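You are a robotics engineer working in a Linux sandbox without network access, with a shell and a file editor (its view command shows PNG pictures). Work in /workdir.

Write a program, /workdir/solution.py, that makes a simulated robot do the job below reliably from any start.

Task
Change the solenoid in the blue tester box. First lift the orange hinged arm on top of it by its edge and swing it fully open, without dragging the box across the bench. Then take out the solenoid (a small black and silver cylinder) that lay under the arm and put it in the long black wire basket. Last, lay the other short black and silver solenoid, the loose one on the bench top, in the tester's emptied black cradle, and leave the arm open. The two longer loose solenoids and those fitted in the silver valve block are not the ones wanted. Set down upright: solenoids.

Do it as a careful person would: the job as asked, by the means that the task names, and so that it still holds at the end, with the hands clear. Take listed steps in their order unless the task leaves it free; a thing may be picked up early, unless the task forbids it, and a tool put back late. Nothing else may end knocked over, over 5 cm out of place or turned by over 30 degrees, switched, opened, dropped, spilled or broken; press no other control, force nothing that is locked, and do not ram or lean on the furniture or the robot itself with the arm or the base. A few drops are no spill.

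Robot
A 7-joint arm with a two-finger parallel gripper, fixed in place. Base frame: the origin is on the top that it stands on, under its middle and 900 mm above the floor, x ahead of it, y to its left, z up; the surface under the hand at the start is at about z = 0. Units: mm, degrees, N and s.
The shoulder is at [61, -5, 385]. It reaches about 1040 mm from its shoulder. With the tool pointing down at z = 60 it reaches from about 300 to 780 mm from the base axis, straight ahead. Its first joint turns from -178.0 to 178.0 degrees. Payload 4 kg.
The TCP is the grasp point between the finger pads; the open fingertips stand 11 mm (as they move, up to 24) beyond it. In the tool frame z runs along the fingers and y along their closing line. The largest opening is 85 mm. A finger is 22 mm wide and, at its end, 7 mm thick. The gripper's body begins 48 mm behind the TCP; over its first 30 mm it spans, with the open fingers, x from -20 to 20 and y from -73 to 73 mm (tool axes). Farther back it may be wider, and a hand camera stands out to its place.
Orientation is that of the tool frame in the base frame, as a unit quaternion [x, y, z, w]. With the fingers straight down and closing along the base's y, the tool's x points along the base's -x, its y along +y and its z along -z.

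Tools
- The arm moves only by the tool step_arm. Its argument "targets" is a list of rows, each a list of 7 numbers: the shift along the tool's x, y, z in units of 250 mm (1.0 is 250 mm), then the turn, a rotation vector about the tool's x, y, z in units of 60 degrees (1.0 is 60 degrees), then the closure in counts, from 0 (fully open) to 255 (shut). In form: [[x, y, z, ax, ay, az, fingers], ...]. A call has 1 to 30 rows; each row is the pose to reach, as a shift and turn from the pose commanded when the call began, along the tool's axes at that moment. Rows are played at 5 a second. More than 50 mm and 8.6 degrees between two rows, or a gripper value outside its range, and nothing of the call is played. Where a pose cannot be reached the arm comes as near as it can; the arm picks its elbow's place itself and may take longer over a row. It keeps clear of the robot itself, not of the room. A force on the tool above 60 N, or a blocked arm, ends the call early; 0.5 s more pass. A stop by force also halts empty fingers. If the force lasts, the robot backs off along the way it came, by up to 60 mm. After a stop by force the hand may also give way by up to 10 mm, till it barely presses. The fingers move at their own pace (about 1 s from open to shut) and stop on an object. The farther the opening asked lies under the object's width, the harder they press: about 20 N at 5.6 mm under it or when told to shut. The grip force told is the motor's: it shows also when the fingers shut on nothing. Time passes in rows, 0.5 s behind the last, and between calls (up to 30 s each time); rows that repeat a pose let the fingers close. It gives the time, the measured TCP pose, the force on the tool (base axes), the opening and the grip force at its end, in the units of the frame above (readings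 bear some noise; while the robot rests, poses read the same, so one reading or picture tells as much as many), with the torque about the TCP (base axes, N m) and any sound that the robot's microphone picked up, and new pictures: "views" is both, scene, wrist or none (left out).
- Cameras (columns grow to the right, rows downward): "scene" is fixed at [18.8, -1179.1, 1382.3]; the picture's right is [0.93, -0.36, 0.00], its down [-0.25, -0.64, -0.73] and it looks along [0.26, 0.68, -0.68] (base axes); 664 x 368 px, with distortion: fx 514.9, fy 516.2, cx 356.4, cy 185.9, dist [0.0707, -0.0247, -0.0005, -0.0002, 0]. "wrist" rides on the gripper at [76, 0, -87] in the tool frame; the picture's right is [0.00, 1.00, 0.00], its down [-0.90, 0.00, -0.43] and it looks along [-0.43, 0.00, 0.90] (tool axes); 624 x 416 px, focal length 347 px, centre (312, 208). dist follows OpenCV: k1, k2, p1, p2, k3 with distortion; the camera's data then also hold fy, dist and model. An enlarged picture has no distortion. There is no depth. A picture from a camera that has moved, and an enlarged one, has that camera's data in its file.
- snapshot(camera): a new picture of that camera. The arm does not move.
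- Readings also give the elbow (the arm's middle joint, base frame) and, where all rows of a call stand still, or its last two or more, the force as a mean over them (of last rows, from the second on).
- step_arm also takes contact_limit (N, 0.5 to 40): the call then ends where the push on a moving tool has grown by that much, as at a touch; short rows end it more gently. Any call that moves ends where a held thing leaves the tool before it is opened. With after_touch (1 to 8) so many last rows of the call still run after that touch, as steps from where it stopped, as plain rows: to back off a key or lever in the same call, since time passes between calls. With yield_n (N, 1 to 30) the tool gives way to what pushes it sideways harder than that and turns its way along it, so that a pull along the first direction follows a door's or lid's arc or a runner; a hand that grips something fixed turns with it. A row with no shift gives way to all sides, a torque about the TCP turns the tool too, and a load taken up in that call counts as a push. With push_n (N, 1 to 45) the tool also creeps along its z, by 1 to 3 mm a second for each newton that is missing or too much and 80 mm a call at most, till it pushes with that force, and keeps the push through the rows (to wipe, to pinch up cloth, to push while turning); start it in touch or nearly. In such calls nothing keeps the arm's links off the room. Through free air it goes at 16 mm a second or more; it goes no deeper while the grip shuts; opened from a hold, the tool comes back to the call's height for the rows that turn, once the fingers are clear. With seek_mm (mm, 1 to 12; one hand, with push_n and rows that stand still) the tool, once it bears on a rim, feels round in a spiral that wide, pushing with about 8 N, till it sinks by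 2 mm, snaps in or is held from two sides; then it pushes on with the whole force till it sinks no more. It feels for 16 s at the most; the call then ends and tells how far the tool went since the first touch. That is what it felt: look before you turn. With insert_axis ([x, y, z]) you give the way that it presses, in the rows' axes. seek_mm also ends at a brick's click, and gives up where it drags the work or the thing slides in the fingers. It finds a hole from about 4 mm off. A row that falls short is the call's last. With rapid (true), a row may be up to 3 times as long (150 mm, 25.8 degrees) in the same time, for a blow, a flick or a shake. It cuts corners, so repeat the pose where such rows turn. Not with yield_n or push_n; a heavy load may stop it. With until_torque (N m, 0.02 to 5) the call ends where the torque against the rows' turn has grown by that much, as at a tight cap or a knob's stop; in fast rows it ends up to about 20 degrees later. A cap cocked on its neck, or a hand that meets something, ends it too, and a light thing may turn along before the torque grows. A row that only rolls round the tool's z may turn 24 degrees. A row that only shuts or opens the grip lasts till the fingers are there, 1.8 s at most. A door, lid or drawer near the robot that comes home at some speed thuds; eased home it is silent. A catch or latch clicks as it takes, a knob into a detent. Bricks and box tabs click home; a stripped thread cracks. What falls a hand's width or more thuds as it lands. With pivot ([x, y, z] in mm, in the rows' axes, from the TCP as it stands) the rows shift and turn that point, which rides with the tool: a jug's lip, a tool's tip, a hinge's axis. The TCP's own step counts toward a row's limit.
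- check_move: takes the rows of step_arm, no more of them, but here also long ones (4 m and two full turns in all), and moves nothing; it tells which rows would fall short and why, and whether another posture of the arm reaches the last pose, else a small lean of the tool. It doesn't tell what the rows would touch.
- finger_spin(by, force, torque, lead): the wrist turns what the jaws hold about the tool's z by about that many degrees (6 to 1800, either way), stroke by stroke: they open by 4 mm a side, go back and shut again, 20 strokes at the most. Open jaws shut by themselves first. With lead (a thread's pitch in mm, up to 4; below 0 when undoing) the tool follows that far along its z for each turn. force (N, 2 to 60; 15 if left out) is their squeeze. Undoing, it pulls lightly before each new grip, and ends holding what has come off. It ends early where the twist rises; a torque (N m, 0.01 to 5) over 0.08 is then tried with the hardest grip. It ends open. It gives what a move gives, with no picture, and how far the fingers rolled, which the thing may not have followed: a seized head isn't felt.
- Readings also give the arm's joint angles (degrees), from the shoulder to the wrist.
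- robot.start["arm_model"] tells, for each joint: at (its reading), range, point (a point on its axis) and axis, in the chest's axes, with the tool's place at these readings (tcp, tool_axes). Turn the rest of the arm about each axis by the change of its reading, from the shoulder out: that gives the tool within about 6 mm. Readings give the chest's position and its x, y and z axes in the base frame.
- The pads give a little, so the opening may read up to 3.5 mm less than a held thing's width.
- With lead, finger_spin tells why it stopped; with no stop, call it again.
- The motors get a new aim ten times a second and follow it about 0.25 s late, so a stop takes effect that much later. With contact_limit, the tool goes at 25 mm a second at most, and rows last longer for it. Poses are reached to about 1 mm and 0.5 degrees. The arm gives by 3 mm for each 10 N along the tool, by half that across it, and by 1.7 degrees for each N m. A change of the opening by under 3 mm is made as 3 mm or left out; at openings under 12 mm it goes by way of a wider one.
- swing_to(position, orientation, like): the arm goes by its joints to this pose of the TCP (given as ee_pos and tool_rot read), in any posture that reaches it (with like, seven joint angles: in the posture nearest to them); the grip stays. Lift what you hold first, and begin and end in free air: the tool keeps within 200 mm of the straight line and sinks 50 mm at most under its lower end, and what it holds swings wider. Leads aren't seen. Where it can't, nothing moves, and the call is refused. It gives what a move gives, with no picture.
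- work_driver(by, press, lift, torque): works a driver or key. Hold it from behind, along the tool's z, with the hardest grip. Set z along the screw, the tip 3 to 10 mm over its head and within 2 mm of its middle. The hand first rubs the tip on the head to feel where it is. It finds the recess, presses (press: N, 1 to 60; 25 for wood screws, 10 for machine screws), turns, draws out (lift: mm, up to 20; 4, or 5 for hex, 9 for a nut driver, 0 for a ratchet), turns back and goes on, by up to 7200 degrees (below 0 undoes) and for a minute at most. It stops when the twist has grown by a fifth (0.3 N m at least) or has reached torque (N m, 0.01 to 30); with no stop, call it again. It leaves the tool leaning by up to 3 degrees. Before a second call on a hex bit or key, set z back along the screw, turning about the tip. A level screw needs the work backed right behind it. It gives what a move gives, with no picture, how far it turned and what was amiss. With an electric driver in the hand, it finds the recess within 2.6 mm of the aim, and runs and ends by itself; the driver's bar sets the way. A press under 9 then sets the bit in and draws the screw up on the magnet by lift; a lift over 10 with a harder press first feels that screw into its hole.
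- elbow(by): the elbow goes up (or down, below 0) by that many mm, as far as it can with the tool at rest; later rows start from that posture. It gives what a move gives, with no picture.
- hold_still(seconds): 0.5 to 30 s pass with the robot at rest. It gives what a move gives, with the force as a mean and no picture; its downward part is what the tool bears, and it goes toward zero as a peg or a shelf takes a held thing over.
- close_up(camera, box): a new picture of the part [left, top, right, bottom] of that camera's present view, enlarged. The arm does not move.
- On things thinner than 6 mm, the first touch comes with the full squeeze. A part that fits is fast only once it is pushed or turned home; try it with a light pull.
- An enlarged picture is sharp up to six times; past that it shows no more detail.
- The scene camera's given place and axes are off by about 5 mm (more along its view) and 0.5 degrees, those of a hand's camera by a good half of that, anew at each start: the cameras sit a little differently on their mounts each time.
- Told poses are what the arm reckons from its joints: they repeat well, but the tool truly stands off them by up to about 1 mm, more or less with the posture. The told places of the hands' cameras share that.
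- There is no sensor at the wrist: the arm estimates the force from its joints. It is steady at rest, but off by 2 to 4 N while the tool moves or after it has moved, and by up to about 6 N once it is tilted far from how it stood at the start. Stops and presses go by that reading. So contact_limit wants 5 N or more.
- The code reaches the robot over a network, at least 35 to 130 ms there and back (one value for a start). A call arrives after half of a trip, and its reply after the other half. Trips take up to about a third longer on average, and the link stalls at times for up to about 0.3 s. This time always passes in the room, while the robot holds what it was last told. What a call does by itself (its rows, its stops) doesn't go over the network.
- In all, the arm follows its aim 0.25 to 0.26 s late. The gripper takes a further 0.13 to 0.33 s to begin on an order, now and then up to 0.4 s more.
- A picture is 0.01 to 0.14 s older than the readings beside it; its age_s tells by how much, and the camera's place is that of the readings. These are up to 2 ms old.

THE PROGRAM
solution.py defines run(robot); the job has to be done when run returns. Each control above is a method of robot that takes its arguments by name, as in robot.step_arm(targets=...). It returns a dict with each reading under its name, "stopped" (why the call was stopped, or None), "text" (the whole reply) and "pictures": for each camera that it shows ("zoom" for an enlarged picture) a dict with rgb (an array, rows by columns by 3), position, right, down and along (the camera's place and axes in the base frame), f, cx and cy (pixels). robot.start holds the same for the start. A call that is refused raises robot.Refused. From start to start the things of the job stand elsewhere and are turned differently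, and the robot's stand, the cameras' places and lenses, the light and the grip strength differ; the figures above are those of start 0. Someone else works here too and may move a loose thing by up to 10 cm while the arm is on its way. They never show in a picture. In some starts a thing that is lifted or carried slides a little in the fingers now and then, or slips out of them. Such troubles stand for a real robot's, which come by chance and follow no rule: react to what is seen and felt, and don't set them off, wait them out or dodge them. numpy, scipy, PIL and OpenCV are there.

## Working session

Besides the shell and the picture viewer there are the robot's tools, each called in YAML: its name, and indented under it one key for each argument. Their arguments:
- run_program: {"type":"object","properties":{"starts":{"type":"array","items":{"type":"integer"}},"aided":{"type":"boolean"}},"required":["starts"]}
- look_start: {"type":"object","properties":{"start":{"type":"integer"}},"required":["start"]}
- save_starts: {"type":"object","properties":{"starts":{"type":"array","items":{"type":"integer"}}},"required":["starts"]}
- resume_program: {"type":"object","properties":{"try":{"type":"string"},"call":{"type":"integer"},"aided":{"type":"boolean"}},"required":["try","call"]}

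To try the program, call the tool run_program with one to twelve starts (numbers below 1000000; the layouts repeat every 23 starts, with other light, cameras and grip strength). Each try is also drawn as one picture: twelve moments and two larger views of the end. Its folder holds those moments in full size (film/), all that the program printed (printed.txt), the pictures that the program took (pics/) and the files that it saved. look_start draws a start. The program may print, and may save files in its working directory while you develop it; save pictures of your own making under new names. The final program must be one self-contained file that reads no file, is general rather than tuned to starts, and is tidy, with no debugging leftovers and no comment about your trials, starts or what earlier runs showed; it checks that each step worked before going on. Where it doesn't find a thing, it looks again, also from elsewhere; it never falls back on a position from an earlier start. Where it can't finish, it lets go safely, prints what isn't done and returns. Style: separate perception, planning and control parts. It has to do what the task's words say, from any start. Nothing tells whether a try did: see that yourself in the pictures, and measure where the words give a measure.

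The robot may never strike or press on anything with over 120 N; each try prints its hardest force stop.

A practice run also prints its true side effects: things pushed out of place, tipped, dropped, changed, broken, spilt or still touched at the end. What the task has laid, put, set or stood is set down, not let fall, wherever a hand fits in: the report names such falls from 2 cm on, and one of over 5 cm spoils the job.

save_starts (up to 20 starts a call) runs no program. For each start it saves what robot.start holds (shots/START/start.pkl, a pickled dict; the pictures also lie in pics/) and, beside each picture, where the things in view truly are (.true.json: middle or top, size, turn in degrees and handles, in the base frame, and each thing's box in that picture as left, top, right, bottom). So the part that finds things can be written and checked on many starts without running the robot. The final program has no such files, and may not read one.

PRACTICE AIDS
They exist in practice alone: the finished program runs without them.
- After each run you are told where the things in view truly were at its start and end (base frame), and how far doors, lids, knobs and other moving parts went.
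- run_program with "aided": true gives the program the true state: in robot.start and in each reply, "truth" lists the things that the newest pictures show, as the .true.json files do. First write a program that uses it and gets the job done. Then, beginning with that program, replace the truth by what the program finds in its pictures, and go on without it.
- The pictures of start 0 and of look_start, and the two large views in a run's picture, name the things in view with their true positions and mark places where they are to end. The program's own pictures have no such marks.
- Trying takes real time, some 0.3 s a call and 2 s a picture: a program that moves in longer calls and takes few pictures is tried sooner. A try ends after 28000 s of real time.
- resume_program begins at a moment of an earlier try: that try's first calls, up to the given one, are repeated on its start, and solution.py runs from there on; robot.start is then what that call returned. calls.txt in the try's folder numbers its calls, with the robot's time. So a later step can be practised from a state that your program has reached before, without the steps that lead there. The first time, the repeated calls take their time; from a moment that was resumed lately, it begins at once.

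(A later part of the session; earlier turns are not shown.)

```bash
cd /workdir; sed -n 420,800p solution.py
```

```text
def trace_arm(view, tester, reach):
    """Pixels on the outline of the shut arm, sought within `reach` mm of where it is expected."""
    red, _, blue = blur(view.rgb.astype(np.float32), 0.8).transpose(2, 0, 1)
    warmth, orange = red - blue, orange_map(view)
    middle = view.project(tester.to_world(Tester.arm_points([0, Tester.ARM_LENGTH / 2, 0], 0)))
    scale = view.pixels_per_mm(tester.to_world(Tester.HINGE))
    offsets = np.arange(-reach * scale, reach * scale, 0.25)
    traced = []
    for edge in arm_edges(view, tester, 0):
        ends = view.project(tester.to_world(edge))
        normal = unit([ends[1, 1] - ends[0, 1], ends[0, 0] - ends[1, 0]])
        normal *= np.sign(normal @ (ends[0] - middle))
        pixels = []
        for foot in np.linspace(*ends, 14):
            line = foot + offsets[:, None] * normal
            inside = np.flatnonzero(sample(orange, line) > 0.5)
            if not len(inside) or not 16 <= inside[-1] < len(offsets) - 16:
                continue
            near = slice(inside[-1] - 16, inside[-1] + 17)
            profile = sample(warmth, line[near], np.nan)
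            if np.isfinite(profile).all():
                pixels.append(line[near][np.flatnonzero(profile >= (profile[:6].mean() + profile[-6:].mean()) / 2)[-1]])
        if len(pixels) >= 5:
            traced.append((edge, np.array(pixels)))
    return traced


def calibrate_on_tester(pictures, tester):
    """The tester's exact pose and the hand camera's mounting error, from views of the shut arm.

    Returns (pose, error, mean misfit in mm)."""
    state = np.array([*tester.p[:2], tester.yaw, 0, 0, 0, 0, 0, 0])
    expected_error = np.array([3, 3, 5, 0.35, 0.35, 0.35])
    misfit = np.inf
    for reach in (12, 5, 3):
        traces = [trace_arm(View(picture, state[3:]), Pose.flat(*state[:3]), reach) for picture in pictures]
        if sum(len(trace) >= 3 for trace in traces) < 2:
            return tester, np.zeros(6), np.inf

        def residuals(change):
            values, gaps = state + change, []
            pose = Pose.flat(*values[:3])
            for picture, trace in zip(pictures, traces):
                view = View(picture, values[3:])
                for edge, pixels in trace:
                    start, end = view.project(pose.to_world(edge))
                    gaps.append((pixels - start) @ unit([end[1] - start[1], start[0] - end[0]])
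                                / view.pixels_per_mm(pose.to_world(edge[0])))
            return np.concatenate(gaps + [values[3:] / expected_error * 0.8])

        fit = least_squares(residuals, np.zeros(9), loss="soft_l1", f_scale=0.4)
        state, misfit = state + fit.x, float(np.abs(fit.fun[:-6]).mean())
    return Pose.flat(*state[:3]), state[3:], misfit


def arm_angle(view, tester):
    """The arm's opening angle that best explains the orange in a view, and how well (0 to 1)."""
    free = view.free_mask() > 0
    slab = lambda margin, angle: view.project(tester.to_world(Tester.arm_points(lattice(
        (-Tester.ARM_HALF_WIDTH - margin, Tester.ARM_HALF_WIDTH + margin), (3, Tester.ARM_LENGTH + margin), (-3, 3)), angle)))

    def filled(pixels):
        mask = np.zeros(free.shape, np.uint8)
        cv2.fillConvexPoly(mask, cv2.convexHull(np.round(pixels).astype(np.int32)), 1)
        return (mask > 0) & free

    swept = filled(np.vstack([slab(10, angle) for angle in range(-10, 120, 10)]))
    count, labels, stats, _ = cv2.connectedComponentsWithStats(((orange_map(view) > 0.5) & swept).astype(np.uint8))
    if count < 2:
        return 0.0, 0.0
    areas = stats[1:, cv2.CC_STAT_AREA]
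    patches = np.isin(labels, 1 + np.flatnonzero(areas > 0.04 * areas.max()))
    whole = filled(np.argwhere(patches)[:, ::-1])  # glare and the contact strips leave holes in the orange
    angles = np.arange(-9.0, Tester.ARM_OPEN + 4)
    overlaps = [max((mask & orange).sum() / (mask | orange).sum() for orange in (patches, whole))
                for mask in (filled(slab(0, angle)) for angle in angles)]
    return float(angles[np.argmax(overlaps)]), float(max(overlaps))


def refit_tester(view, tester, half_hidden=False):
    """The tester's pose from the outline of the cradle's black base on the blue top; None if that is not near.

    The given pose, which is more exact, stands unless the tester has been shifted."""
    red, _, blue = view.rgb.astype(np.float32).transpose(2, 0, 1)
    painted = blue_map(view) > 0.5
    if not painted.any():
        return None
    tint = np.clip((blue - red) / np.median((blue - red)[painted]), 0, 1.2)
    tint = np.where((view.free_mask() > 0) & (orange_map(view) < 0.5), tint, np.float32("nan"))
    scale = view.pixels_per_mm(tester.to_world(UP * Tester.CRADLE_FLOOR))
    half_x, half_y = Tester.BASE_HALF_LENGTH, Tester.BASE_HALF_DEPTH
    sides = [(lattice([sign * half_x], np.linspace(-30, 30, 16), [0]), sign * X) for sign in (-1, 1)]
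    sides += [(lattice(np.linspace(-48, 48, 16), [sign * half_y], [0]), sign * Y) for sign in (-1, 1)]
    eye = tester.to_local(view.camera.p)
    edge = np.vstack([points + UP * (Tester.TOP if (eye - points[0]) @ outward > 0 else Tester.CRADLE_FLOOR)
                      for points, outward in sides])
    outward = np.repeat([outward for _, outward in sides], 16, 0)
    rows = lattice(range(-110, 111, 5), range(-110, 111, 5), range(-30, 31, 6)) + [*tester.p[:2], tester.yaw]
    for gap in (6, 3, 1.5):
        image = blur(tint, 0.3 * gap * scale)
        seen = lambda points, poses: sample(image, view.project(place_flat(points, poses)), np.nan)
        score = lambda poses: np.nan_to_num(seen(edge + gap * outward, poses) - seen(edge - gap * outward, poses)).mean(1)
        row, value = climb(score, rows[np.argmax(score(rows))], np.full(3, 0.4 * gap), 2)
        rows = row[None]
    if value < (0.22 if half_hidden else 0.4):
        return None
    return tester if is_near(Pose.flat(*row), tester, 2, 1.5) else Pose.flat(*row)


# ---- the basket -----------------------------------------------------------------------

def basket_frame(count):
    """The twelve frame wires: points along each (12, count, 3) and its two faces' normals (12, 2, 3)."""
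    half = np.array([Basket.HALF_LENGTH, Basket.HALF_WIDTH, (Basket.RIM - Basket.FLOOR_RING) / 2])
    middle = UP * (Basket.RIM + Basket.FLOOR_RING) / 2
    wires, normals = [], []
    for along, (first, second) in enumerate(((1, 2), (0, 2), (0, 1))):
        for one, other in itertools.product((-1, 1), repeat=2):
            pair = np.array([np.eye(3)[first] * one, np.eye(3)[second] * other])
            steps = np.linspace(-0.85, 0.85, count)[:, None] * np.eye(3)[along]
            wires.append(middle + half * (pair.sum(0) + steps))
            normals.append(pair)
    return np.array(wires), np.array(normals)


def on_outline(view, wires, normals, poses):
    """For each level pose, which of the wires lie on the basket's outline: (m, 12)."""
    to_eye = view.camera.p - place_flat(wires.mean(1), poses)
    facing = [(place_flat(normals[:, k], poses * [0, 0, 1]) * to_eye).sum(-1) > 0 for k in (0, 1)]
    return facing[0] != facing[1]


def mesh_map(view):
    """Near 1 where the picture is filled with fine pattern, 0 where it is plain, NaN behind the hand."""
    light = np.log(view.rgb.astype(np.float32).mean(2) + 25)
    grain = blur(np.abs(blur(light, 0.5) - blur(light, 1.6)), 1.0)
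    grain = cv2.medianBlur(np.clip(grain * 2500, 1, 255).astype(np.uint8), 11).astype(np.float32)
    mesh = ramp(np.log(grain / np.percentile(grain, 35)), 0.5, 1.5) * (1 - blue_map(view))
    return np.where(view.free_mask() > 0, mesh, np.float32("nan"))


def guess_baskets(view, in_area, near):
    """Rough poses of dark, finely patterned boxes of the basket's size in an area; best and nearest first."""
    places = lattice(np.arange(-1200, 1201, 25), np.arange(-1200, 1201, 25), [Basket.RIM / 2])
    mesh = mesh_map(view)
    places = places[in_area(places) & (sample(blur(np.nan_to_num(mesh), 5), view.project(places)) > 0.3)]
    if not len(places):
        return []
    light = blur(view.brightness(), 3 * np.median([view.pixels_per_mm(place) for place in places]))
    wires, normals = basket_frame(6)
    inner, outer = (wires + gap * normals.sum(1)[:, None] for gap in (-10, 14))
    volume = lattice(np.linspace(-160, 160, 8), (-25, 25), (25, 70, 115))

    def score(poses):
        seen = lambda image, points: sample(image, view.project(place_flat(points.reshape(-1, 3), poses)),
                                            np.nan).reshape((len(poses),) + points.shape[:-1])
        darker = np.clip(seen(light, outer) - seen(light, inner), -0.4, 0.4)
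        per_wire = np.nan_to_num(seen(mesh, inner) - seen(mesh, outer) + darker, nan=0.2).mean(2)
        share = on_outline(view, wires, normals, poses) * np.repeat([2.0, 1.0, 1.0], 4)
        return (per_wire * share).sum(1) / share.sum(1) + np.nan_to_num(seen(mesh, volume), nan=0.5).mean(1)

    grid = [np.column_stack([places[:, :2], np.full(len(places), yaw)]) for yaw in range(0, 180, 9)]
    peaks = distinct_peaks(np.vstack(grid), np.concatenate([score(poses) for poses in grid]), (60, 60, 20), 8)
    rows, scores = map(np.array, zip(*(climb(score, peak, (10, 10, 4), 3) for peak in peaks)))
    merits = np.where(scores > 1.0, scores - np.linalg.norm(rows[:, :2] - near[:2], axis=1) / 1500, -np.inf)
    return [Pose.flat(*row) for row in distinct_peaks(rows, merits, (150, 150, np.inf), 3)]


def frame_wires(view, light, pose, half_gap, half_length, reach):
    """Shift along the pose's y, and strength, of the best fit of the four frame wires that run along its x."""
    shifts = np.arange(-reach - 8, reach + 8.1, 0.5)
    energy = np.zeros(len(shifts))
    for (z, weight), side in itertools.product(((Basket.RIM, 1.0), (Basket.FLOOR_RING, 0.7)), (-1, 1)):
        points = lattice(side * half_gap + shifts, np.linspace(-half_length, half_length, 120), [z])[:, [1, 0, 2]]
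        steps = np.gradient(sample(light, view.project(pose.to_world(points)), np.nan).reshape(len(shifts), 3, 40), axis=0)
        energy += weight * np.sqrt(np.abs(np.nansum(steps, 2) / np.isfinite(steps).sum(2).clip(20))).mean(1)
    strength = np.convolve(energy, np.where(np.abs(np.arange(-8, 8.1, 0.5)) <= 3, 1 / 13, -0.5 / 20), "valid")
    return shifts[16 + np.argmax(strength)], strength.max()


def fit_basket(view, guess):
    """The basket's exact pose from its frame wires, seen from above; None if they are not there."""
    light, pose = view.brightness(), guess
    for yaws, reach in ((np.arange(-8, 8.1, 0.8), 25), (np.arange(-0.8, 0.9, 0.2), 4)):
        turned = [Pose.flat(*pose.p[:2], pose.yaw + yaw) for yaw in yaws]
        fits = [frame_wires(view, light, each, Basket.HALF_WIDTH, 160, reach) for each in turned]
        pose, (across, sides) = max(zip(turned, fits), key=lambda pair: pair[1][1])
        pose = pose.moved(pose.R[:, 1] * across)
        along, ends = frame_wires(view, light, pose.turned(UP, -90), Basket.HALF_LENGTH, 36, 90)
        pose = pose.moved(pose.R[:, 0] * along)
    return pose if sides > 0.7 and ends > 0.3 else None


def refit_basket(view, basket, hand):
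    """The basket's pose, corrected from a close view of the frame round the hand; None if the frame is not there."""
    light, beside_hand = view.brightness(), basket.moved(basket.R[:, 0] * basket.to_local(hand)[0])
    across, sides = frame_wires(view, light, beside_hand, Basket.HALF_WIDTH, 80, 7)
    along, ends = frame_wires(view, light, basket.turned(UP, -90), Basket.HALF_LENGTH, 36, 100)
    ends_seen = ends > 0.4
    if sides < (0.33 if ends_seen and abs(along) < 6 else 0.45) or abs(across) > 6.5:
        return None
    return basket.moved(basket.R @ [along if ends_seen else 0, across, 0])


# ---- the solenoids --------------------------------------------------------------------

@functools.lru_cache(maxsize=None)
def round_edges(kind):
    """Edge points of the round parts as seen from +z: rows of [point, direction, weight]."""
    def flanks(start, end, radius, count):
        return [(x, side * radius, 0, 1, 0, 0, 1.5) for x in np.linspace(start, end, 2 * count + 1)[1::2] for side in (-1, 1)]

    def arc(x, radius, count, far_side=False):
        angles = np.radians(np.linspace(-62, 62, count) + 180 * far_side)
        return [(x, radius * np.sin(a), radius * np.cos(a), 0, np.cos(a), -np.sin(a), 1.0) for a in angles]

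    rows = flanks(kind.back + 1, kind.FRONT - 2, kind.RADIUS, 10)
    for x, radius in ((kind.back + 0.3, kind.RADIUS - 0.2), (kind.FRONT, kind.DISC_RADIUS)):
        rows += arc(x, radius, 9) + arc(x, radius, 7, far_side=True)
    land = kind.FRONT + 0.7
    for start, end, radius in kind.necks:
        rows += flanks(land, start, kind.NOZZLE_RADIUS, 2) + flanks(start, end, radius, 2)
        rows += arc(start, kind.NOZZLE_RADIUS - 0.2, 4) + arc(end, kind.NOZZLE_RADIUS - 0.2, 4)
        land = end
    rows += flanks(land, kind.tip, kind.NOZZLE_RADIUS, 2)
    rows += arc(kind.tip, kind.NOZZLE_RADIUS - 0.2, 4) + arc(kind.tip, kind.NOZZLE_RADIUS - 0.2, 4, far_side=True)
    return np.array(rows, np.float32)


@functools.lru_cache(maxsize=None)
def connector_edges():
    """Edge points of the block, bars and tabs: rows of [point, direction, weight, one face's normal, the other's]."""
    rows = []
    for box, weight in zip((Solenoid.BLOCK, *Solenoid.GOLD_BARS, *Solenoid.COPPER_TABS), (0.55, 0.9, 0.9, 0.9, 0.9)):
        half = (box[1] - box[0]) / 2
        for (along, first, second), one, other in itertools.product(((X, Y, UP), (Y, UP, X), (UP, X, Y)), (-1, 1), (-1, 1)):
            count = max(round(half @ along / 1.9), 1)
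            for share in np.linspace(-1, 1, 2 * count + 1)[1::2]:
                point = box.mean(0) + half * (along * share + first * one + second * other)
                rows.append((*point, *along, weight * (half @ along) / count, *first * one, *second * other))
    return np.array(rows, np.float32)


def hidden_by_solenoid(kind, points, to_eye, connector):
    """Which of its own points (in its own frame) the solenoid hides from the eye."""
    (x, y, z), (dx, dy, dz) = np.moveaxis(points, -1, 0), np.moveaxis(np.where(np.abs(to_eye) < 1e-4, 1e-4, to_eye), -1, 0)

    def slab(start, rate, low, high):
        one, other = (low - start) / rate, (high - start) / rate
        return np.minimum(one, other), np.maximum(one, other)

    def tube(radius):
        rate = dy * dy + dz * dz
        nearest = -(y * dy + z * dz) / rate
        half = np.sqrt(np.maximum(nearest * nearest - (y * y + z * z - radius * radius) / rate, 0))
        return nearest - half, nearest + half

    def crossed(*spans):
        return functools.reduce(np.minimum, [end for _, end in spans]) - functools.reduce(
            np.maximum, [start for start, _ in spans], 0) > 1.0

    hidden = (crossed(tube(kind.RADIUS - 0.4), slab(x, dx, kind.back + 0.4, kind.FRONT - 0.3))
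              | crossed(tube(kind.NOZZLE_RADIUS - 1), slab(x, dx, kind.tip - 3, kind.tip - 0.2)))
    if connector:
        low, high = (kind.BLOCK + [[0.2], [-0.2]]).tolist()
        hidden |= crossed(*map(slab, (x, y, z), (dx, dy, dz), low, high))
    return hidden


class SolenoidMatcher:
    """Scores poses of a solenoid in one view: by the direction of the picture's edges wherever the solenoid
    should show one, and by its black can, bright nozzle and coppery contacts."""

    DIRECTIONS = 12

    def __init__(self, view, near):
        self.view, self.scale = view, float(view.pixels_per_mm(near))
        sigma = max(0.3 * self.scale, 0.7)
        colour = blur(np.log(view.rgb.astype(np.float32) + 20), sigma)

        def slopes(image):
            gx, gy = (cv2.Sobel(image, cv2.CV_32F, *order) * sigma / 8 for order in ((1, 0), (0, 1)))
            xx, yy, xy = (gx * gx).mean(2), (gy * gy).mean(2), (gx * gy).mean(2)
            return np.sqrt(xx + yy), np.arctan2(-2 * xy, yy - xx)

        slope, twice_angle = slopes(colour)
        crisp = np.maximum(slope - slopes(blur(colour, 2 * sigma))[0], 0)
        strength = view.free_mask() * 1.5 * crisp ** 2 / (crisp ** 2 + 0.5 * cv2.dilate(crisp, np.ones((5, 5))) ** 2 + 0.012 ** 2)
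        self.edges = [strength * np.maximum(np.cos(twice_angle - np.float32(2 * np.pi * k / self.DIRECTIONS)), 0) ** 3
                      for k in range(self.DIRECTIONS)]
        self.light, self.warmth = blur(view.brightness(), 0.8 * self.scale), colour[..., 0] - colour[..., 2]
        self.paint, self.maps = ramp(np.abs(blur(self.warmth, self.scale) - 0.05), 0.3, 0.6), {}

    def blurred_maps(self, softness):
        """How much an edge of each direction stands out from the clutter round it (stacked), and the copper's tint."""
        around = lambda image, mm: cv2.blur(image, (int(mm * self.scale) | 1,) * 2)
        spread = [np.minimum(blur(edges, softness * self.scale) * (0.6 + 2 * softness), 1) for edges in self.edges]
        copper = ramp(self.warmth - around(self.warmth, 30).clip(0), 0.1, 0.35)
        return np.vstack([each - around(each, 12) for each in spread]), blur(copper, softness * self.scale)

    def pixels(self, points, origins, axes):
        return self.view.project(origins[:, None] + points @ axes.transpose(0, 2, 1))

    def shades(self, kind, origins, axes):
        """How black the can is times how bright the nozzle is (0 to 1), less any colour that they show."""
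        can = self.pixels(lattice(np.linspace(kind.back + 5, -9, 3), (-7, 7), (-5, 5)), origins, axes)
        nozzle = self.pixels(lattice(np.linspace(13, kind.tip - 2, 3), [0], [0]), origins, axes)
        share = lambda pixels, low, high: np.nan_to_num(ramp(sample(self.light, pixels, np.nan), low, high), nan=0.4).mean(1)
        return (share(can, 5.3, 4.5) * share(nozzle, 3.9, 5.0)
                - 0.7 * (sample(self.paint, can).mean(1) + sample(self.paint, nozzle).mean(1)))

    def score(self, kind, origins, axes, softness, connector=True):
        """Without the connector, the score is the same at any roll, and copper counts anywhere round the can's front."""
        eye = ((self.view.camera.p - origins)[:, None] @ axes).astype(np.float32)
        towards = eye[:, 0] / np.linalg.norm(eye, axis=2)
        up = towards * np.float32([0, 1, 1]) / np.linalg.norm(towards[:, 1:], axis=1, keepdims=True)
        facing = np.stack([np.broadcast_to(X, up.shape), np.cross(up, X), up], 1).astype(np.float32)
        edges = round_edges(kind)
        parts = [(edges[:, :3] @ facing, edges[:, 3:6] @ facing, np.tile(edges[:, 6], (len(eye), 1)))]
        if connector:
            edges = connector_edges()
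            faces = (towards @ edges[:, 7:10].T > 0.03).astype(int) + (towards @ edges[:, 10:].T > 0.03)
            parts.append((*(np.tile(edges[:, k:k + 3], (len(eye), 1, 1)) for k in (0, 3)),
                          edges[:, 6] * np.float32([0, 1, 0.4])[faces]))
        points, along, weights = (np.concatenate(each, 1) for each in zip(*parts))
        to_eye = (eye - points) / np.linalg.norm(eye, axis=2, keepdims=True)
        weights = weights * ~hidden_by_solenoid(kind, points, to_eye, connector) * np.sqrt(1.2 - (along * towards[:, None]).sum(2) ** 2)

        if softness not in self.maps:
            self.maps[softness] = self.blurred_maps(softness)
        edge_maps, copper = self.maps[softness]
        pixels = self.pixels(points, origins, axes)
        u, v = np.moveaxis(self.pixels(points + along, origins, axes) - pixels, -1, 0)
        pixels = np.clip(pixels, 0, self.view.size - 1)
        pixels[..., 1] += np.round(np.arctan2(v, u) / np.pi * self.DIRECTIONS) % self.DIRECTIONS * self.view.size[1]
        agreement = sample(edge_maps, pixels)
        score = (weights * (agreement - 0.05)).sum(1) + 15 * self.shades(kind, origins, axes)
        if connector:
            contacts = np.tile(np.vstack([kind.GOLD_BARS, kind.COPPER_TABS]).mean(1) + UP, (len(eye), 1, 1))
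            in_sight = ~hidden_by_solenoid(kind, contacts, (eye - contacts) / np.linalg.norm(eye, axis=2, keepdims=True), True)
            return score + 3 * (in_sight * (sample(copper, self.pixels(contacts, origins, axes)) - 0.15)).sum(1)
        anywhere_round = (heading(np.arange(-100, 101, 20))[:, ::-1] * 17 - 2 * X) @ facing
        return score + 8 * sample(copper, self.pixels(anywhere_round, origins, axes)).max(1)


@dataclass(frozen=True)
class Sighting:
    """A fit of a solenoid to one or more views."""
    kind: Solenoid
    pose: Pose
    score: float
    matchers: tuple
    SURE, LIKELY = 33.0, 26.0

    @property
    def upright(self):
        return tilt_of(self.pose) < 14

    @property
    def plainly_upright(self):
        return self.score > self.SURE + 5 and tilt_of(self.pose) < 9

    def without_views(self):
        """For keeping: the views' edge maps are large."""
        return replace(self, matchers=())

    def refined(self, softness, spread=(1, 1, 1, 2, 3, 4), floor=None):
        """The best fit near this one. With a floor, the solenoid should rest on or just above that."""
        def score(rows):
            origins, axes = solenoid_poses(rows, self.pose)
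            total = np.mean([each.score(self.kind, origins, axes, softness) for each in self.matchers], 0)
            gap = 0 if floor is None else origins[:, 2] - self.kind.depth_below_origin(axes) - floor
            return total - np.maximum(-gap, 0.4 * gap)

        row, value = evolve(score, np.zeros(6), np.multiply(spread, softness), 9)
        origins, axes = solenoid_poses(row[None], self.pose)
        return replace(self, pose=Pose(origins[0], axes[0]), score=value)

    def body_fitted(self, softness, spread):
        """The best fit of the round parts alone: place, heading and pitch."""
        frame = Pose.flat(*self.pose.p[:2], self.pose.yaw, self.pose.p[2])
```

```bash
cd /workdir; sed -n 800,1230p solution.py
```

```text
        frame = Pose.flat(*self.pose.p[:2], self.pose.yaw, self.pose.p[2])

        def score(rows):
            total = np.mean([each.score(self.kind, *solenoid_poses(rows, frame), softness, False) for each in self.matchers], 0)
            return total - 0.04 * np.abs(rows[:, 4]) - 0.1 * np.abs(rows[:, 2])

        row, value = evolve(score, [0, 0, 0, 0, pitch_of(self.pose), 0], (*spread, 0), 8, 72)
        origins, axes = solenoid_poses(row[None], frame)
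        return replace(self, pose=Pose(origins[0], axes[0]), score=value)

    def roll_fitted(self, floor=None):
        """The best fit at any roll about this one's axis. With a floor, it is moved onto that along the line of sight."""
        rows = lattice((-0.7, 0.7), (-0.6, 0.6), [0], [0], (-7, 0, 7), range(-180, 180, 4))
        scores = sum(each.score(self.kind, *solenoid_poses(rows, self.pose), 0.6) for each in self.matchers)
        fits = []
        for origin, axes in zip(*solenoid_poses(np.array(distinct_peaks(rows, scores, (9, 9, 1, 1, 20, 14), 4)), self.pose)):
            if floor is not None:
                ray = origin - self.matchers[0].view.camera.p
                origin = origin + ray * (floor + self.kind.depth_below_origin(axes) - origin[2]) / ray[2]
            fits.append(replace(self, pose=Pose(origin, axes)).refined(0.6, (1.2, 1.2, 1.5, 3, 6, 5), floor))
        return best_of([fit.refined(0.4, floor=floor) for fit in best_of(fits, 2)], 1)[0]

    def triangulated(self, matchers):
        """Fitted afresh with these further views, which fix its height and show more of its roll."""
        joint = replace(self, matchers=(*self.matchers, *matchers))
        ray = unit(self.matchers[0].view.camera.p - self.pose.p)
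        starts = [replace(joint, pose=self.pose.moved(ray * nearer)) for nearer in (-10, 0, 10, 20, 30)]
        body = best_of([start.body_fitted(0.9, (2, 2, 4, 5, 10)) for start in starts], 1)[0]
        return body.body_fitted(0.6, (0.8, 0.8, 1.5, 2, 4)).roll_fitted()

    def settled_on(self, floor):
        """Moved onto the floor along the last line of sight, where it lies that close to it."""
        gap = self.pose.p[2] - self.kind.depth_below_origin(self.pose.R) - floor
        ray = self.pose.p - self.matchers[-1].view.camera.p
        return replace(self, pose=self.pose.moved(-ray * gap / ray[2])) if -4 < gap < 2.5 else self

    def slid_from(self, expected):
        """The pose of a held solenoid. One view tells its distance poorly, so it is taken to have slid mostly downwards."""
        ray = unit(self.pose.p - self.matchers[-1].view.camera.p)
        nearer = (self.pose.p - expected.p)[:2] @ ray[:2] / (ray[:2] @ ray[:2] + 0.1)
        return Pose(self.pose.p - nearer * ray, self.pose.R if angle_between(self.pose.R, expected.R) > 9 else expected.R)

    def is_the_other_kind(self):
        other = replace(self, kind=OLD if self.kind is NEW else NEW)
        return other.refined(0.7).refined(0.4).score > self.refined(0.4).score + 1


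def solenoid_poses(rows, frame):
    """Origins and axes for rows of [x, y, z, yaw, pitch, roll] given in a frame."""
    return frame.to_world(rows[:, :3]), frame.R @ Rotation.from_euler("ZYX", rows[:, 3:], degrees=True).as_matrix()


def best_of(sightings, count):
    """The best few sightings that differ from each other."""
    kept = []
    for new in sorted(sightings, key=lambda sighting: -sighting.score):
        if all(np.linalg.norm(new.pose.p - old.pose.p) > 4 or angle_between(new.pose.R, old.pose.R) > 10 for old in kept):
            kept.append(new)
    return kept[:count]


def spot_solenoids(matcher, kind, places):
    """Rough, level poses of the likeliest solenoids with their origins at any of these places."""
    rows = np.column_stack([np.repeat(places, 30, 0), np.tile(np.arange(0, 360, 12), len(places))])
    ahead = heading(rows[:, 3])
    can, nozzle = (sample(matcher.light, matcher.view.project(rows[:, :3] + x * ahead), np.nan) for x in (-17, 17))
    rows = np.pad(rows[(can < 5.4) & (nozzle > 3.9) & (nozzle > can - 0.3)], ((0, 0), (0, 2)))
    if not len(rows):
        return []

    def in_parts(score, rows):
        return np.concatenate([score(kind, *solenoid_poses(part, WORLD)) for part in np.array_split(rows, len(rows) // 500 + 1)])

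    rows = rows[np.argsort(-in_parts(matcher.shades, rows))[:12000]]
    scores = in_parts(functools.partial(matcher.score, softness=1.6, connector=False), rows)
    return [Pose.flat(*row[[0, 1, 3, 2]]) for row in distinct_peaks(rows, scores, (7, 7, 1, 20, 1, 1), 14)]


def spot_standing(matcher, kind, places):
    """The likeliest sighting, at no particular roll, of a solenoid that stands on its back at one of these places."""
    def best(places, softness):
        rows = np.pad(places, ((0, 0), (0, 3))) + [0, 0, 0, 0, -90, 0]
        scores = matcher.score(kind, *solenoid_poses(rows, WORLD), softness, False)
        return Sighting(kind, Pose(places[np.argmax(scores)], turn(Y, -90)), scores.max(), (matcher,))

    return best(disc(best(places - UP * (kind.RADIUS + kind.back), 1.6).pose.p, 4, 0.8), 0.6)


def search_solenoid(view, kind, places):
    """The best sighting of a solenoid that rests at one of these places, which are at the height of a lying one's axis."""
    matcher = SolenoidMatcher(view, places.mean(0))
    floor_under = lambda seen: places[np.argmin(np.linalg.norm(places - seen.pose.p, axis=1)), 2] - kind.RADIUS
    rough = [Sighting(kind, pose, 0.0, (matcher,)) for pose in spot_solenoids(matcher, kind, places)]
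    bodies = best_of([seen.body_fitted(0.9, (2.5, 2.5, 0, 7, 14)) for seen in rough], 5)
    bodies = [body.body_fitted(0.6, (0.8, 0.8, 2, 2.5, 6)) for body in bodies] + [spot_standing(matcher, kind, places)]
    upright = best_of([seen.refined(0.9, (2.5, 2.5, 0, 7, 0, 5)) for seen in rough[:8]], 1)
    return best_of([body.roll_fitted(floor_under(body)) for body in best_of(bodies, 2)]
                   + [seen.refined(0.6, floor=floor_under(seen)).refined(0.4, floor=floor_under(seen)) for seen in upright], 1)[0]


def shows_black(view, places):
    """Whether a black patch, large enough for part of a can, lies at any of these places."""
    size = int(5 * view.pixels_per_mm(places.mean(0))) | 1
    light = cv2.dilate(np.nan_to_num(view.brightness(), nan=6.0), np.ones((size, size)))
    return sample(light, view.project(places), 6.0).min() < 4.5


def small_things(view, in_area):
    """Places in an area of the bench where a lone, partly black thing of about a can's size lies, likeliest first."""
    span = np.arange(-960, 961, 3.0)
    places = lattice(span, span, [Solenoid.RADIUS])
    light = sample(view.brightness(), view.project(places), np.nan).reshape(len(span), -1)
    light = np.nan_to_num(light, nan=float(np.nanmedian(view.brightness())))
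    darkest = cv2.blur(cv2.erode(light, np.ones((4, 4))), (5, 5))
    around = cv2.blur(cv2.erode(light, np.ones((2, 2))), (3, 3))
    shifted = lambda angle, mm: np.roll(around, np.round(mm / 3 * heading(angle)[:2]).astype(int), (0, 1))
    near = np.array([shifted(angle, 27) for angle in range(0, 360, 30)])
    far = np.array([shifted(angle, 39) for angle in range(0, 360, 15)])
    lone = np.minimum(np.minimum(near[:6], near[6:]).max(0), np.sort(far, 0)[2]) - np.maximum(darkest, 3.3)
    lone = (np.minimum(lone, 0.9) - 0.5 * np.abs(far - np.median(far, 0)).mean(0)).ravel()
    likely = (lone > 0.15) & in_area(places)
    return distinct_peaks(places[likely], lone[likely], (45, 45, 1), 8)


def small_changes(view, earlier, in_area, near):
    """Places in an area where something small has come or gone between two views of the fixed camera, nearest first."""
    change = blur(np.abs(blur(view.brightness() - earlier.brightness(), 0.7)), 1.0)
    _, _, sizes, middles = cv2.connectedComponentsWithStats((change > 0.2).astype(np.uint8))
    places = []
    for (_, _, width, height, area), middle in zip(sizes[1:], middles[1:]):
        place = view.on_level(middle, Solenoid.RADIUS)
        scale = view.pixels_per_mm(place)
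        if max(width, height) < 110 * scale and area > 150 * scale ** 2 and in_area(place):
            places.append(place)
    return sorted(places, key=lambda place: np.linalg.norm(place - near))[:4]
# ======================================================================================
# Planning
# ======================================================================================

TRAVEL_HEIGHT = 250.0


class Kinematics:
    """The arm in its elbow-up posture, with the upper arm untwisted."""
    LIMITS = np.array([172, 122, 170, 143, 170, 114, 171])
    STRETCH_MARGIN, LEAST_WRIST_BEND = 5.0, 10.0

    def __init__(self, start):
        model = start["arm_model"]
        chest = Pose(np.array(start["chest position"]), np.array(start["chest axes"]).T)
        joints = chest.to_world(model["point"] + [model["tcp"]])
        self.shoulder = np.append(joints[0, :2], joints[1, 2])
        self.upper, self.fore, self.hand = (np.linalg.norm(joints[k + 2] - joints[k]) for k in (1, 3, 5))
        self.stretch = self.upper + self.fore - self.STRETCH_MARGIN

    def bearing(self, point):
        return azimuth(point - self.shoulder)

    def radius(self, point):
        return np.linalg.norm((point - self.shoulder)[:2])

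    def polar(self, bearing, radius, z):
        return self.shoulder * [1, 1, 0] + heading(bearing) * radius + UP * z

    def joints(self, tool):
        """Joint angles for a tool pose; None if it is out of reach or close to a limit."""
        wrist = tool.p - self.hand * tool.R[:, 2] - self.shoulder
        distance = np.linalg.norm(wrist)
        if not abs(self.upper - self.fore) < distance <= self.stretch:
            return None
        elbow = np.arccos((distance ** 2 - self.upper ** 2 - self.fore ** 2) / (2 * self.upper * self.fore))
        lift = np.arccos(wrist[2] / distance) - np.arctan2(self.fore * np.sin(elbow), self.upper + self.fore * np.cos(elbow))
        rest = (turn(UP, azimuth(wrist)) @ turn(Y, np.degrees(lift + elbow))).T @ tool.R @ np.diag([-1, -1, 1])
        angles = np.array([azimuth(wrist), np.degrees(lift), 0, np.degrees(elbow), -azimuth(rest[:, 2]),
                           np.degrees(np.arccos(np.clip(rest[2, 2], -1, 1))), -azimuth([-rest[2, 0], rest[2, 1]])])
        return angles if (np.abs(angles) <= self.LIMITS).all() and angles[5] >= self.LEAST_WRIST_BEND else None

    def reaches(self, *tools):
        return all(self.joints(tool) is not None for tool in tools)

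    def spin(self, tool):
        """The tool's turn about its own z, from where its x points away from the shoulder."""
        return self.to_polar(tool)[5]

    def to_polar(self, tool):
        """A pose as [bearing, radius, z] of the wrist, the lean (2) and the spin; none of them wraps in use."""
        wrist = tool.p - self.hand * tool.R[:, 2]
        local = turn(UP, -self.bearing(wrist)) @ tool.R
        lean = unit(np.cross(-UP, local[:, 2])) * np.degrees(np.arccos(np.clip(-local[2, 2], -1, 1)))
        spin = azimuth(Rotation.from_rotvec(-lean, degrees=True).apply(local[:, 0]))
        return np.array([self.bearing(wrist), self.radius(wrist), wrist[2], lean[0], lean[1], spin])

    def from_polar(self, values):
        bearing, radius, z, lean_x, lean_y, spin = values
        R = turn(UP, bearing) @ Rotation.from_rotvec([lean_x, lean_y, 0], degrees=True).as_matrix() @ pointing_down(spin)
        return Pose(self.polar(bearing, radius, z) + self.hand * R[:, 2], R)

    def raised(self, tool, z):
        """The tool brought up to this height, drawn towards the shoulder as far as the arm's reach asks."""
        tool = tool.at_height(max(z, tool.p[2]))
        wrist = tool.p - self.hand * tool.R[:, 2] - self.shoulder
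        excess = np.linalg.norm(wrist[:2]) - np.sqrt(max((self.stretch - 1) ** 2 - wrist[2] ** 2, 0))
        return tool.moved(-max(excess, 0) * heading(azimuth(wrist)))

    def home(self, bearing):
        return Pose(self.polar(bearing, 380, 400), pointing_down(bearing))

    def route(self, start, goal):
        """Poses from start to goal at travel height that keep the wrist within its turn.
        They run straight, except where they have to go round the base."""
        first, last = (self.to_polar(self.raised(tool, TRAVEL_HEIGHT)) for tool in (start, goal))
        stages = np.linspace(first, last, 13)
        swept = np.sin(np.radians(np.linspace(0, np.clip(abs(last[0] - first[0]), 1, 160), 13)))
        stages[:, 1] = np.maximum(swept[-1] / (swept[::-1] / first[1] + swept / last[1]), min(first[1], last[1], 430))
        return [*map(self.from_polar, stages), goal]


def in_steps(start, waypoints, mm, degrees):
    """Evenly paced poses through the waypoints, at most `mm` and `degrees` apart, slower at both ends."""
    poses = [start, *waypoints]
    lengths = [max(np.linalg.norm(b.p - a.p) / mm, angle_between(a.R, b.R) / degrees, 1e-6) for a, b in zip(poses, poses[1:])]
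    marks = np.concatenate([[0], np.cumsum(lengths)])
    count = int(np.ceil(marks[-1]))
    pace = np.ones(count) if count < 4 else np.concatenate([[0.5], np.ones(count - 1), [0.5]])
    steps = []
    for mark in np.cumsum(pace) / pace.sum() * marks[-1]:
        k = min(np.searchsorted(marks, mark), len(lengths))
        a, b, share = poses[k - 1], poses[k], (mark - marks[k - 1]) / lengths[k - 1]
        swing = Rotation.from_rotvec(Rotation.from_matrix(a.R.T @ b.R).as_rotvec() * share).as_matrix()
        steps.append(Pose(a.p + (b.p - a.p) * share, a.R @ swing))
    return steps


@dataclass(frozen=True)
class Fork:
    """The fingers as a loose fork round the orange arm's free edge, beside its knob."""
    skew: float
    OPENING, BESIDE_KNOB, BITE = 40.0, 30.0, 12.0

    def at(self, angle, depth=BITE, gap=0.0):
        """The tool in the tester's frame, with the edge `depth` inside the fork and `gap` off the lower finger."""
        lean = turn(X, np.interp(angle, (40, Tester.ARM_OPEN), (30, -5))) @ pointing_down(0)
        edge = Tester.arm_points([self.BESIDE_KNOB, Tester.ARM_LENGTH, -Tester.ARM_HALF_THICKNESS], angle)
        R = lean @ turn(Y, -self.skew)
        return Pose(edge + lean[:, 2] * depth - R[:, 2] * Hand.fingertip(self.OPENING) - R[:, 1] * (self.OPENING / 2 - gap), R)

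    def path(self, angle):
        """From before the edge at this angle, onto it, and round to just short of the arm's stop."""
        sweep = [self.at(each) for each in np.linspace(angle, Tester.ARM_OPEN - 3, 27)]
        return [self.at(angle, -25, 3), self.at(angle, self.BITE - 1, 3), *sweep]


@dataclass(frozen=True)
class Grip:
    """A way to hold a solenoid."""
    centre: float         # along the solenoid, midway between the pads
    width: float
    hold: float           # from the TCP out to the solenoid's axis
    across: bool = False  # whether the fingers close across its axis, not along it
    play: float = 14.0    # how much wider than that they open

    @staticmethod
    def by_ends(kind, depth):
        """The hand can lean far to either side, and so roll the solenoid upright. The fingers reach `depth` past its axis."""
        return Grip(kind.middle[0], kind.length, Hand.fingertip(kind.length) - depth)

    @staticmethod
    def by_shoulders(kind):
        """By the can's two faces, above the nozzle: less firm, but the solenoid hangs out beyond the fingertips."""
        width = kind.FRONT - kind.back
        return Grip(kind.FRONT - width / 2, width, Hand.fingertip(width) + kind.NOZZLE_RADIUS + 1)

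    @staticmethod
    def by_block(kind):
        """An upright solenoid hangs out farther still like this."""
        return Grip(0.0, kind.BLOCK_LENGTH, Hand.fingertip(kind.BLOCK_LENGTH) + kind.RADIUS + 1)

    @staticmethod
    def by_can(kind, depth, play=14.0):
        """For a solenoid with an end that the fingers cannot get at."""
        return Grip(-18.5, 2 * kind.RADIUS, Hand.fingertip(2 * kind.RADIUS) - depth, True, play)

    @staticmethod
    def by_nozzle(kind):
        """For a solenoid that stands on its back."""
        return Grip(kind.FRONT + 3, 2 * kind.NOZZLE_RADIUS, Hand.fingertip(2 * kind.NOZZLE_RADIUS), True, 18.0)

    @property
    def opening(self):
        return self.width + self.play

    def held(self, side, lean):
        """The solenoid's pose in the tool frame, with the hand leaning about its axis; `side` says which way round."""
        R = turn(UP, 90 * self.across) @ turn(Y, lean) @ np.column_stack([side * Y, side * X, -UP])
        return Pose(UP * self.hold - R[:, 0] * self.centre, R)

    def tools(self, pose, side, rows):
        """Origins and axes of the tool on a lying solenoid, for rows of [twist about the vertical, tip towards
        the nozzle, lean about the axis, offset along the pads]. A finger on the nozzle's side keeps its depth."""
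        level, square = pose.turned(X, -roll_of(pose)), self.held(side, 0).inverse()
        pivot = X * (self.centre + (0 if self.across else self.width / 2))
        swings = Rotation.from_euler("ZYX", rows[:, :3] * [1, -1, 1], degrees=True).as_matrix()
        arms = square.p - pivot + rows[:, 3:] * (X if self.across else Y)
        return level.to_world(pivot + np.einsum("nij,nj->ni", swings, arms)), level.R @ swings @ square.R

    def misfit(self, row):
        """A cost for pads that do not close squarely on the solenoid."""
        return 4 * np.abs(row[0]) + (0.2 if self.across else 2.5) * np.abs(row[1]) + 3 * np.abs(row[3])

    def held_after(self, pose, side, row):
        """The solenoid's pose in the tool frame once the pads have squared it up."""
        p, R = self.tools(pose, side, np.array([row * [0, self.across, 1, 1]]))
        return Pose(p[0], R[0]).inverse() * pose


@dataclass(frozen=True)
class SetDown:
    """A way into the basket: waypoints from above the rim down, and the gap left under the solenoid."""
    path: list
    gap: float
    pitch: float
    lean: float

    def moved(self, shift):
        return replace(self, path=[pose.moved(shift) for pose in self.path])


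@dataclass(frozen=True)
class Grasp:
    grip: Grip
    tool: Pose
    held: Pose
    set_down: SetDown = None

    def following(self, planned, seen):
        """Carried over to a slightly different pose of the solenoid, keeping the hand's lean."""
        swing = turn(UP, Rotation.from_matrix(seen.R @ planned.R.T).as_rotvec(degrees=True)[2])
        centre = X * self.grip.centre
        return replace(self, tool=Pose(seen.to_world(centre) + swing @ (self.tool.p - planned.to_world(centre)),
                                       swing @ self.tool.R))


def lift_over_rim(positions, orientations, boxes, margin):
    """How far each tool pose (in the basket's frame) has to rise for these boxes to pass down clear of the walls."""
    rings = [rectangle_outline(Basket.HALF_LENGTH + out, Basket.HALF_WIDTH + out, Basket.RIM, 6)
             for out in (-1 - margin, Basket.WIRE + margin)]
    hooks = lattice((-162, 162), (-40, -33, 33, 40), [Basket.RIM])
    rim = np.vstack(rings + [hooks])
    rim = rim[np.abs(rim[:, 0] - positions[:, 0].mean()) < 140 + np.ptp(positions[:, 0]) / 2]
    starts = ((rim - positions[:, None]) @ orientations).astype(np.float32)
    upward = np.where(np.abs(orientations[:, None, 2]) < 1e-4, 1e-4, orientations[:, None, 2]).astype(np.float32)
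    lift = np.full(len(positions), -np.inf)
    for low, high in np.asarray(boxes, np.float32):
        one, other = (low - starts) / upward, (high - starts) / upward
        near, far = np.minimum(one, other), np.maximum(one, other)
        enter = np.maximum(np.maximum(near[..., 0], near[..., 1]), near[..., 2])
        leave = np.minimum(np.minimum(far[..., 0], far[..., 1]), far[..., 2])
        lift = np.maximum(lift, np.where(enter < leave, -enter, -np.inf).max(1, initial=-np.inf))
    return lift


class Workplace:
    """What is known of the tester and the basket, and the poses planned from that."""
    MOST_LEAN, ROOM_BEHIND, WORK_RADIUS = 50.0, 270.0, 720.0

    def __init__(self, arm):
        self.arm, self.tester, self.basket = arm, None, None

    def near_end_first(self, basket):
        """The basket's pose with its x running away from the robot or to the robot's right."""
        return basket if basket.R[:, 0] @ heading(self.arm.bearing(basket.p) - 45) > 0 else basket.turned(UP, 180)

    # ---- where things lie ----

    def in_work_area(self, points):
        """Round the tester, on this side of its wall, and within the hand's reach."""
        x, y, _ = np.moveaxis(self.tester.to_local(points), -1, 0)
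        from_base = np.hypot(points[..., 0], points[..., 1])
        return (np.hypot(x, y) < self.WORK_RADIUS) & (y < self.ROOM_BEHIND + 45) & (from_base > 150) & (from_base < 900)

    def has_room_for_basket(self, points):
        """Round the tester but clear of it and of its wall, and within the arm's reach."""
        x, y, _ = np.moveaxis(self.tester.to_local(points), -1, 0)
        from_tester, from_base = np.hypot(x, y), np.hypot(points[..., 0], points[..., 1])
        return (from_tester > 170) & (from_tester < self.WORK_RADIUS) & (y < self.ROOM_BEHIND) & (from_base > 400) & (from_base < 1150)

    def in_basket(self, points):
        if self.basket is None:
            return False
        return (np.abs(self.basket.to_local(points)[..., :2]) < (Basket.HALF_LENGTH, Basket.HALF_WIDTH)).all(-1)

    def over_tester(self, points, half_size=(Tester.HALF_LENGTH, Tester.HALF_DEPTH)):
        return (np.abs(self.tester.to_local(points)[..., :2]) < half_size).all(-1)

    def resting(self, points):
        """The points at the height of the axis of a solenoid that lies there."""
        on_base = self.over_tester(points, (Tester.BASE_HALF_LENGTH, Tester.BASE_HALF_DEPTH))
        floor = np.select([on_base, self.over_tester(points), self.in_basket(points)],
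                          [Tester.CRADLE_FLOOR, Tester.TOP, Basket.FLOOR])
        return points * [1, 1, 0] + UP * (floor[..., None] + Solenoid.RADIUS)

    def in_cradle(self, kind, pose):
        x, y, z = self.tester.to_local(pose.to_world(kind.middle))
        return (abs(x) < Tester.RAIL_HALF_LENGTH - kind.length / 2 + 2 and abs(y) < 6
                and abs(z - Tester.CRADLE_FLOOR - kind.RADIUS) < 4 and abs(wrap(pose.yaw - self.tester.yaw, 180)) < 12)

    # ---- poses to look from ----

    def survey_poses(self):
        """High views that between them cover the bench round the robot."""
        return [Pose(self.arm.polar(bearing, 430, 400), pointing_down(bearing)).turned(Y, 20) for bearing in (0, -45, -90, 45, 90)]

    def overview(self, point):
        """A high pose that has this place well inside the hand camera's picture."""
        bearing = self.arm.bearing(point)
        return self.arm.raised(Pose(point * [1, 1, 0] + heading(bearing) * 30, pointing_down(bearing)), 360)

    def calibration_poses(self, point):
        """Three views of a place, turned and raised enough to tell the camera's errors from the place's own."""
        bearing = self.arm.bearing(point)
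        return [Pose(point + UP * height - heading(bearing + spin) * back, pointing_down(bearing + spin))
                for spin, height, back in ((80, 110, 40), (0, 220, 20), (-80, 110, 40))]

    def view_of_basket(self, basket, mount):
        """A reachable pose with the camera as nearly over the basket's middle as may be, and all of it in view."""
        rim = basket.to_world(rectangle_outline(Basket.HALF_LENGTH, Basket.HALF_WIDTH, Basket.RIM, 90))
        for place in sorted(lattice(range(0, -301, -20), range(0, -121, -20), (410, 440, 470)),
                            key=lambda place: np.hypot(place[0], 3 * place[1]) + place[2]):
            eye = basket.to_world(place)
            ahead = unit(rim.mean(0) - eye)
            for swivel, dip in itertools.product((0, 25, 50), (9, 3)):
```

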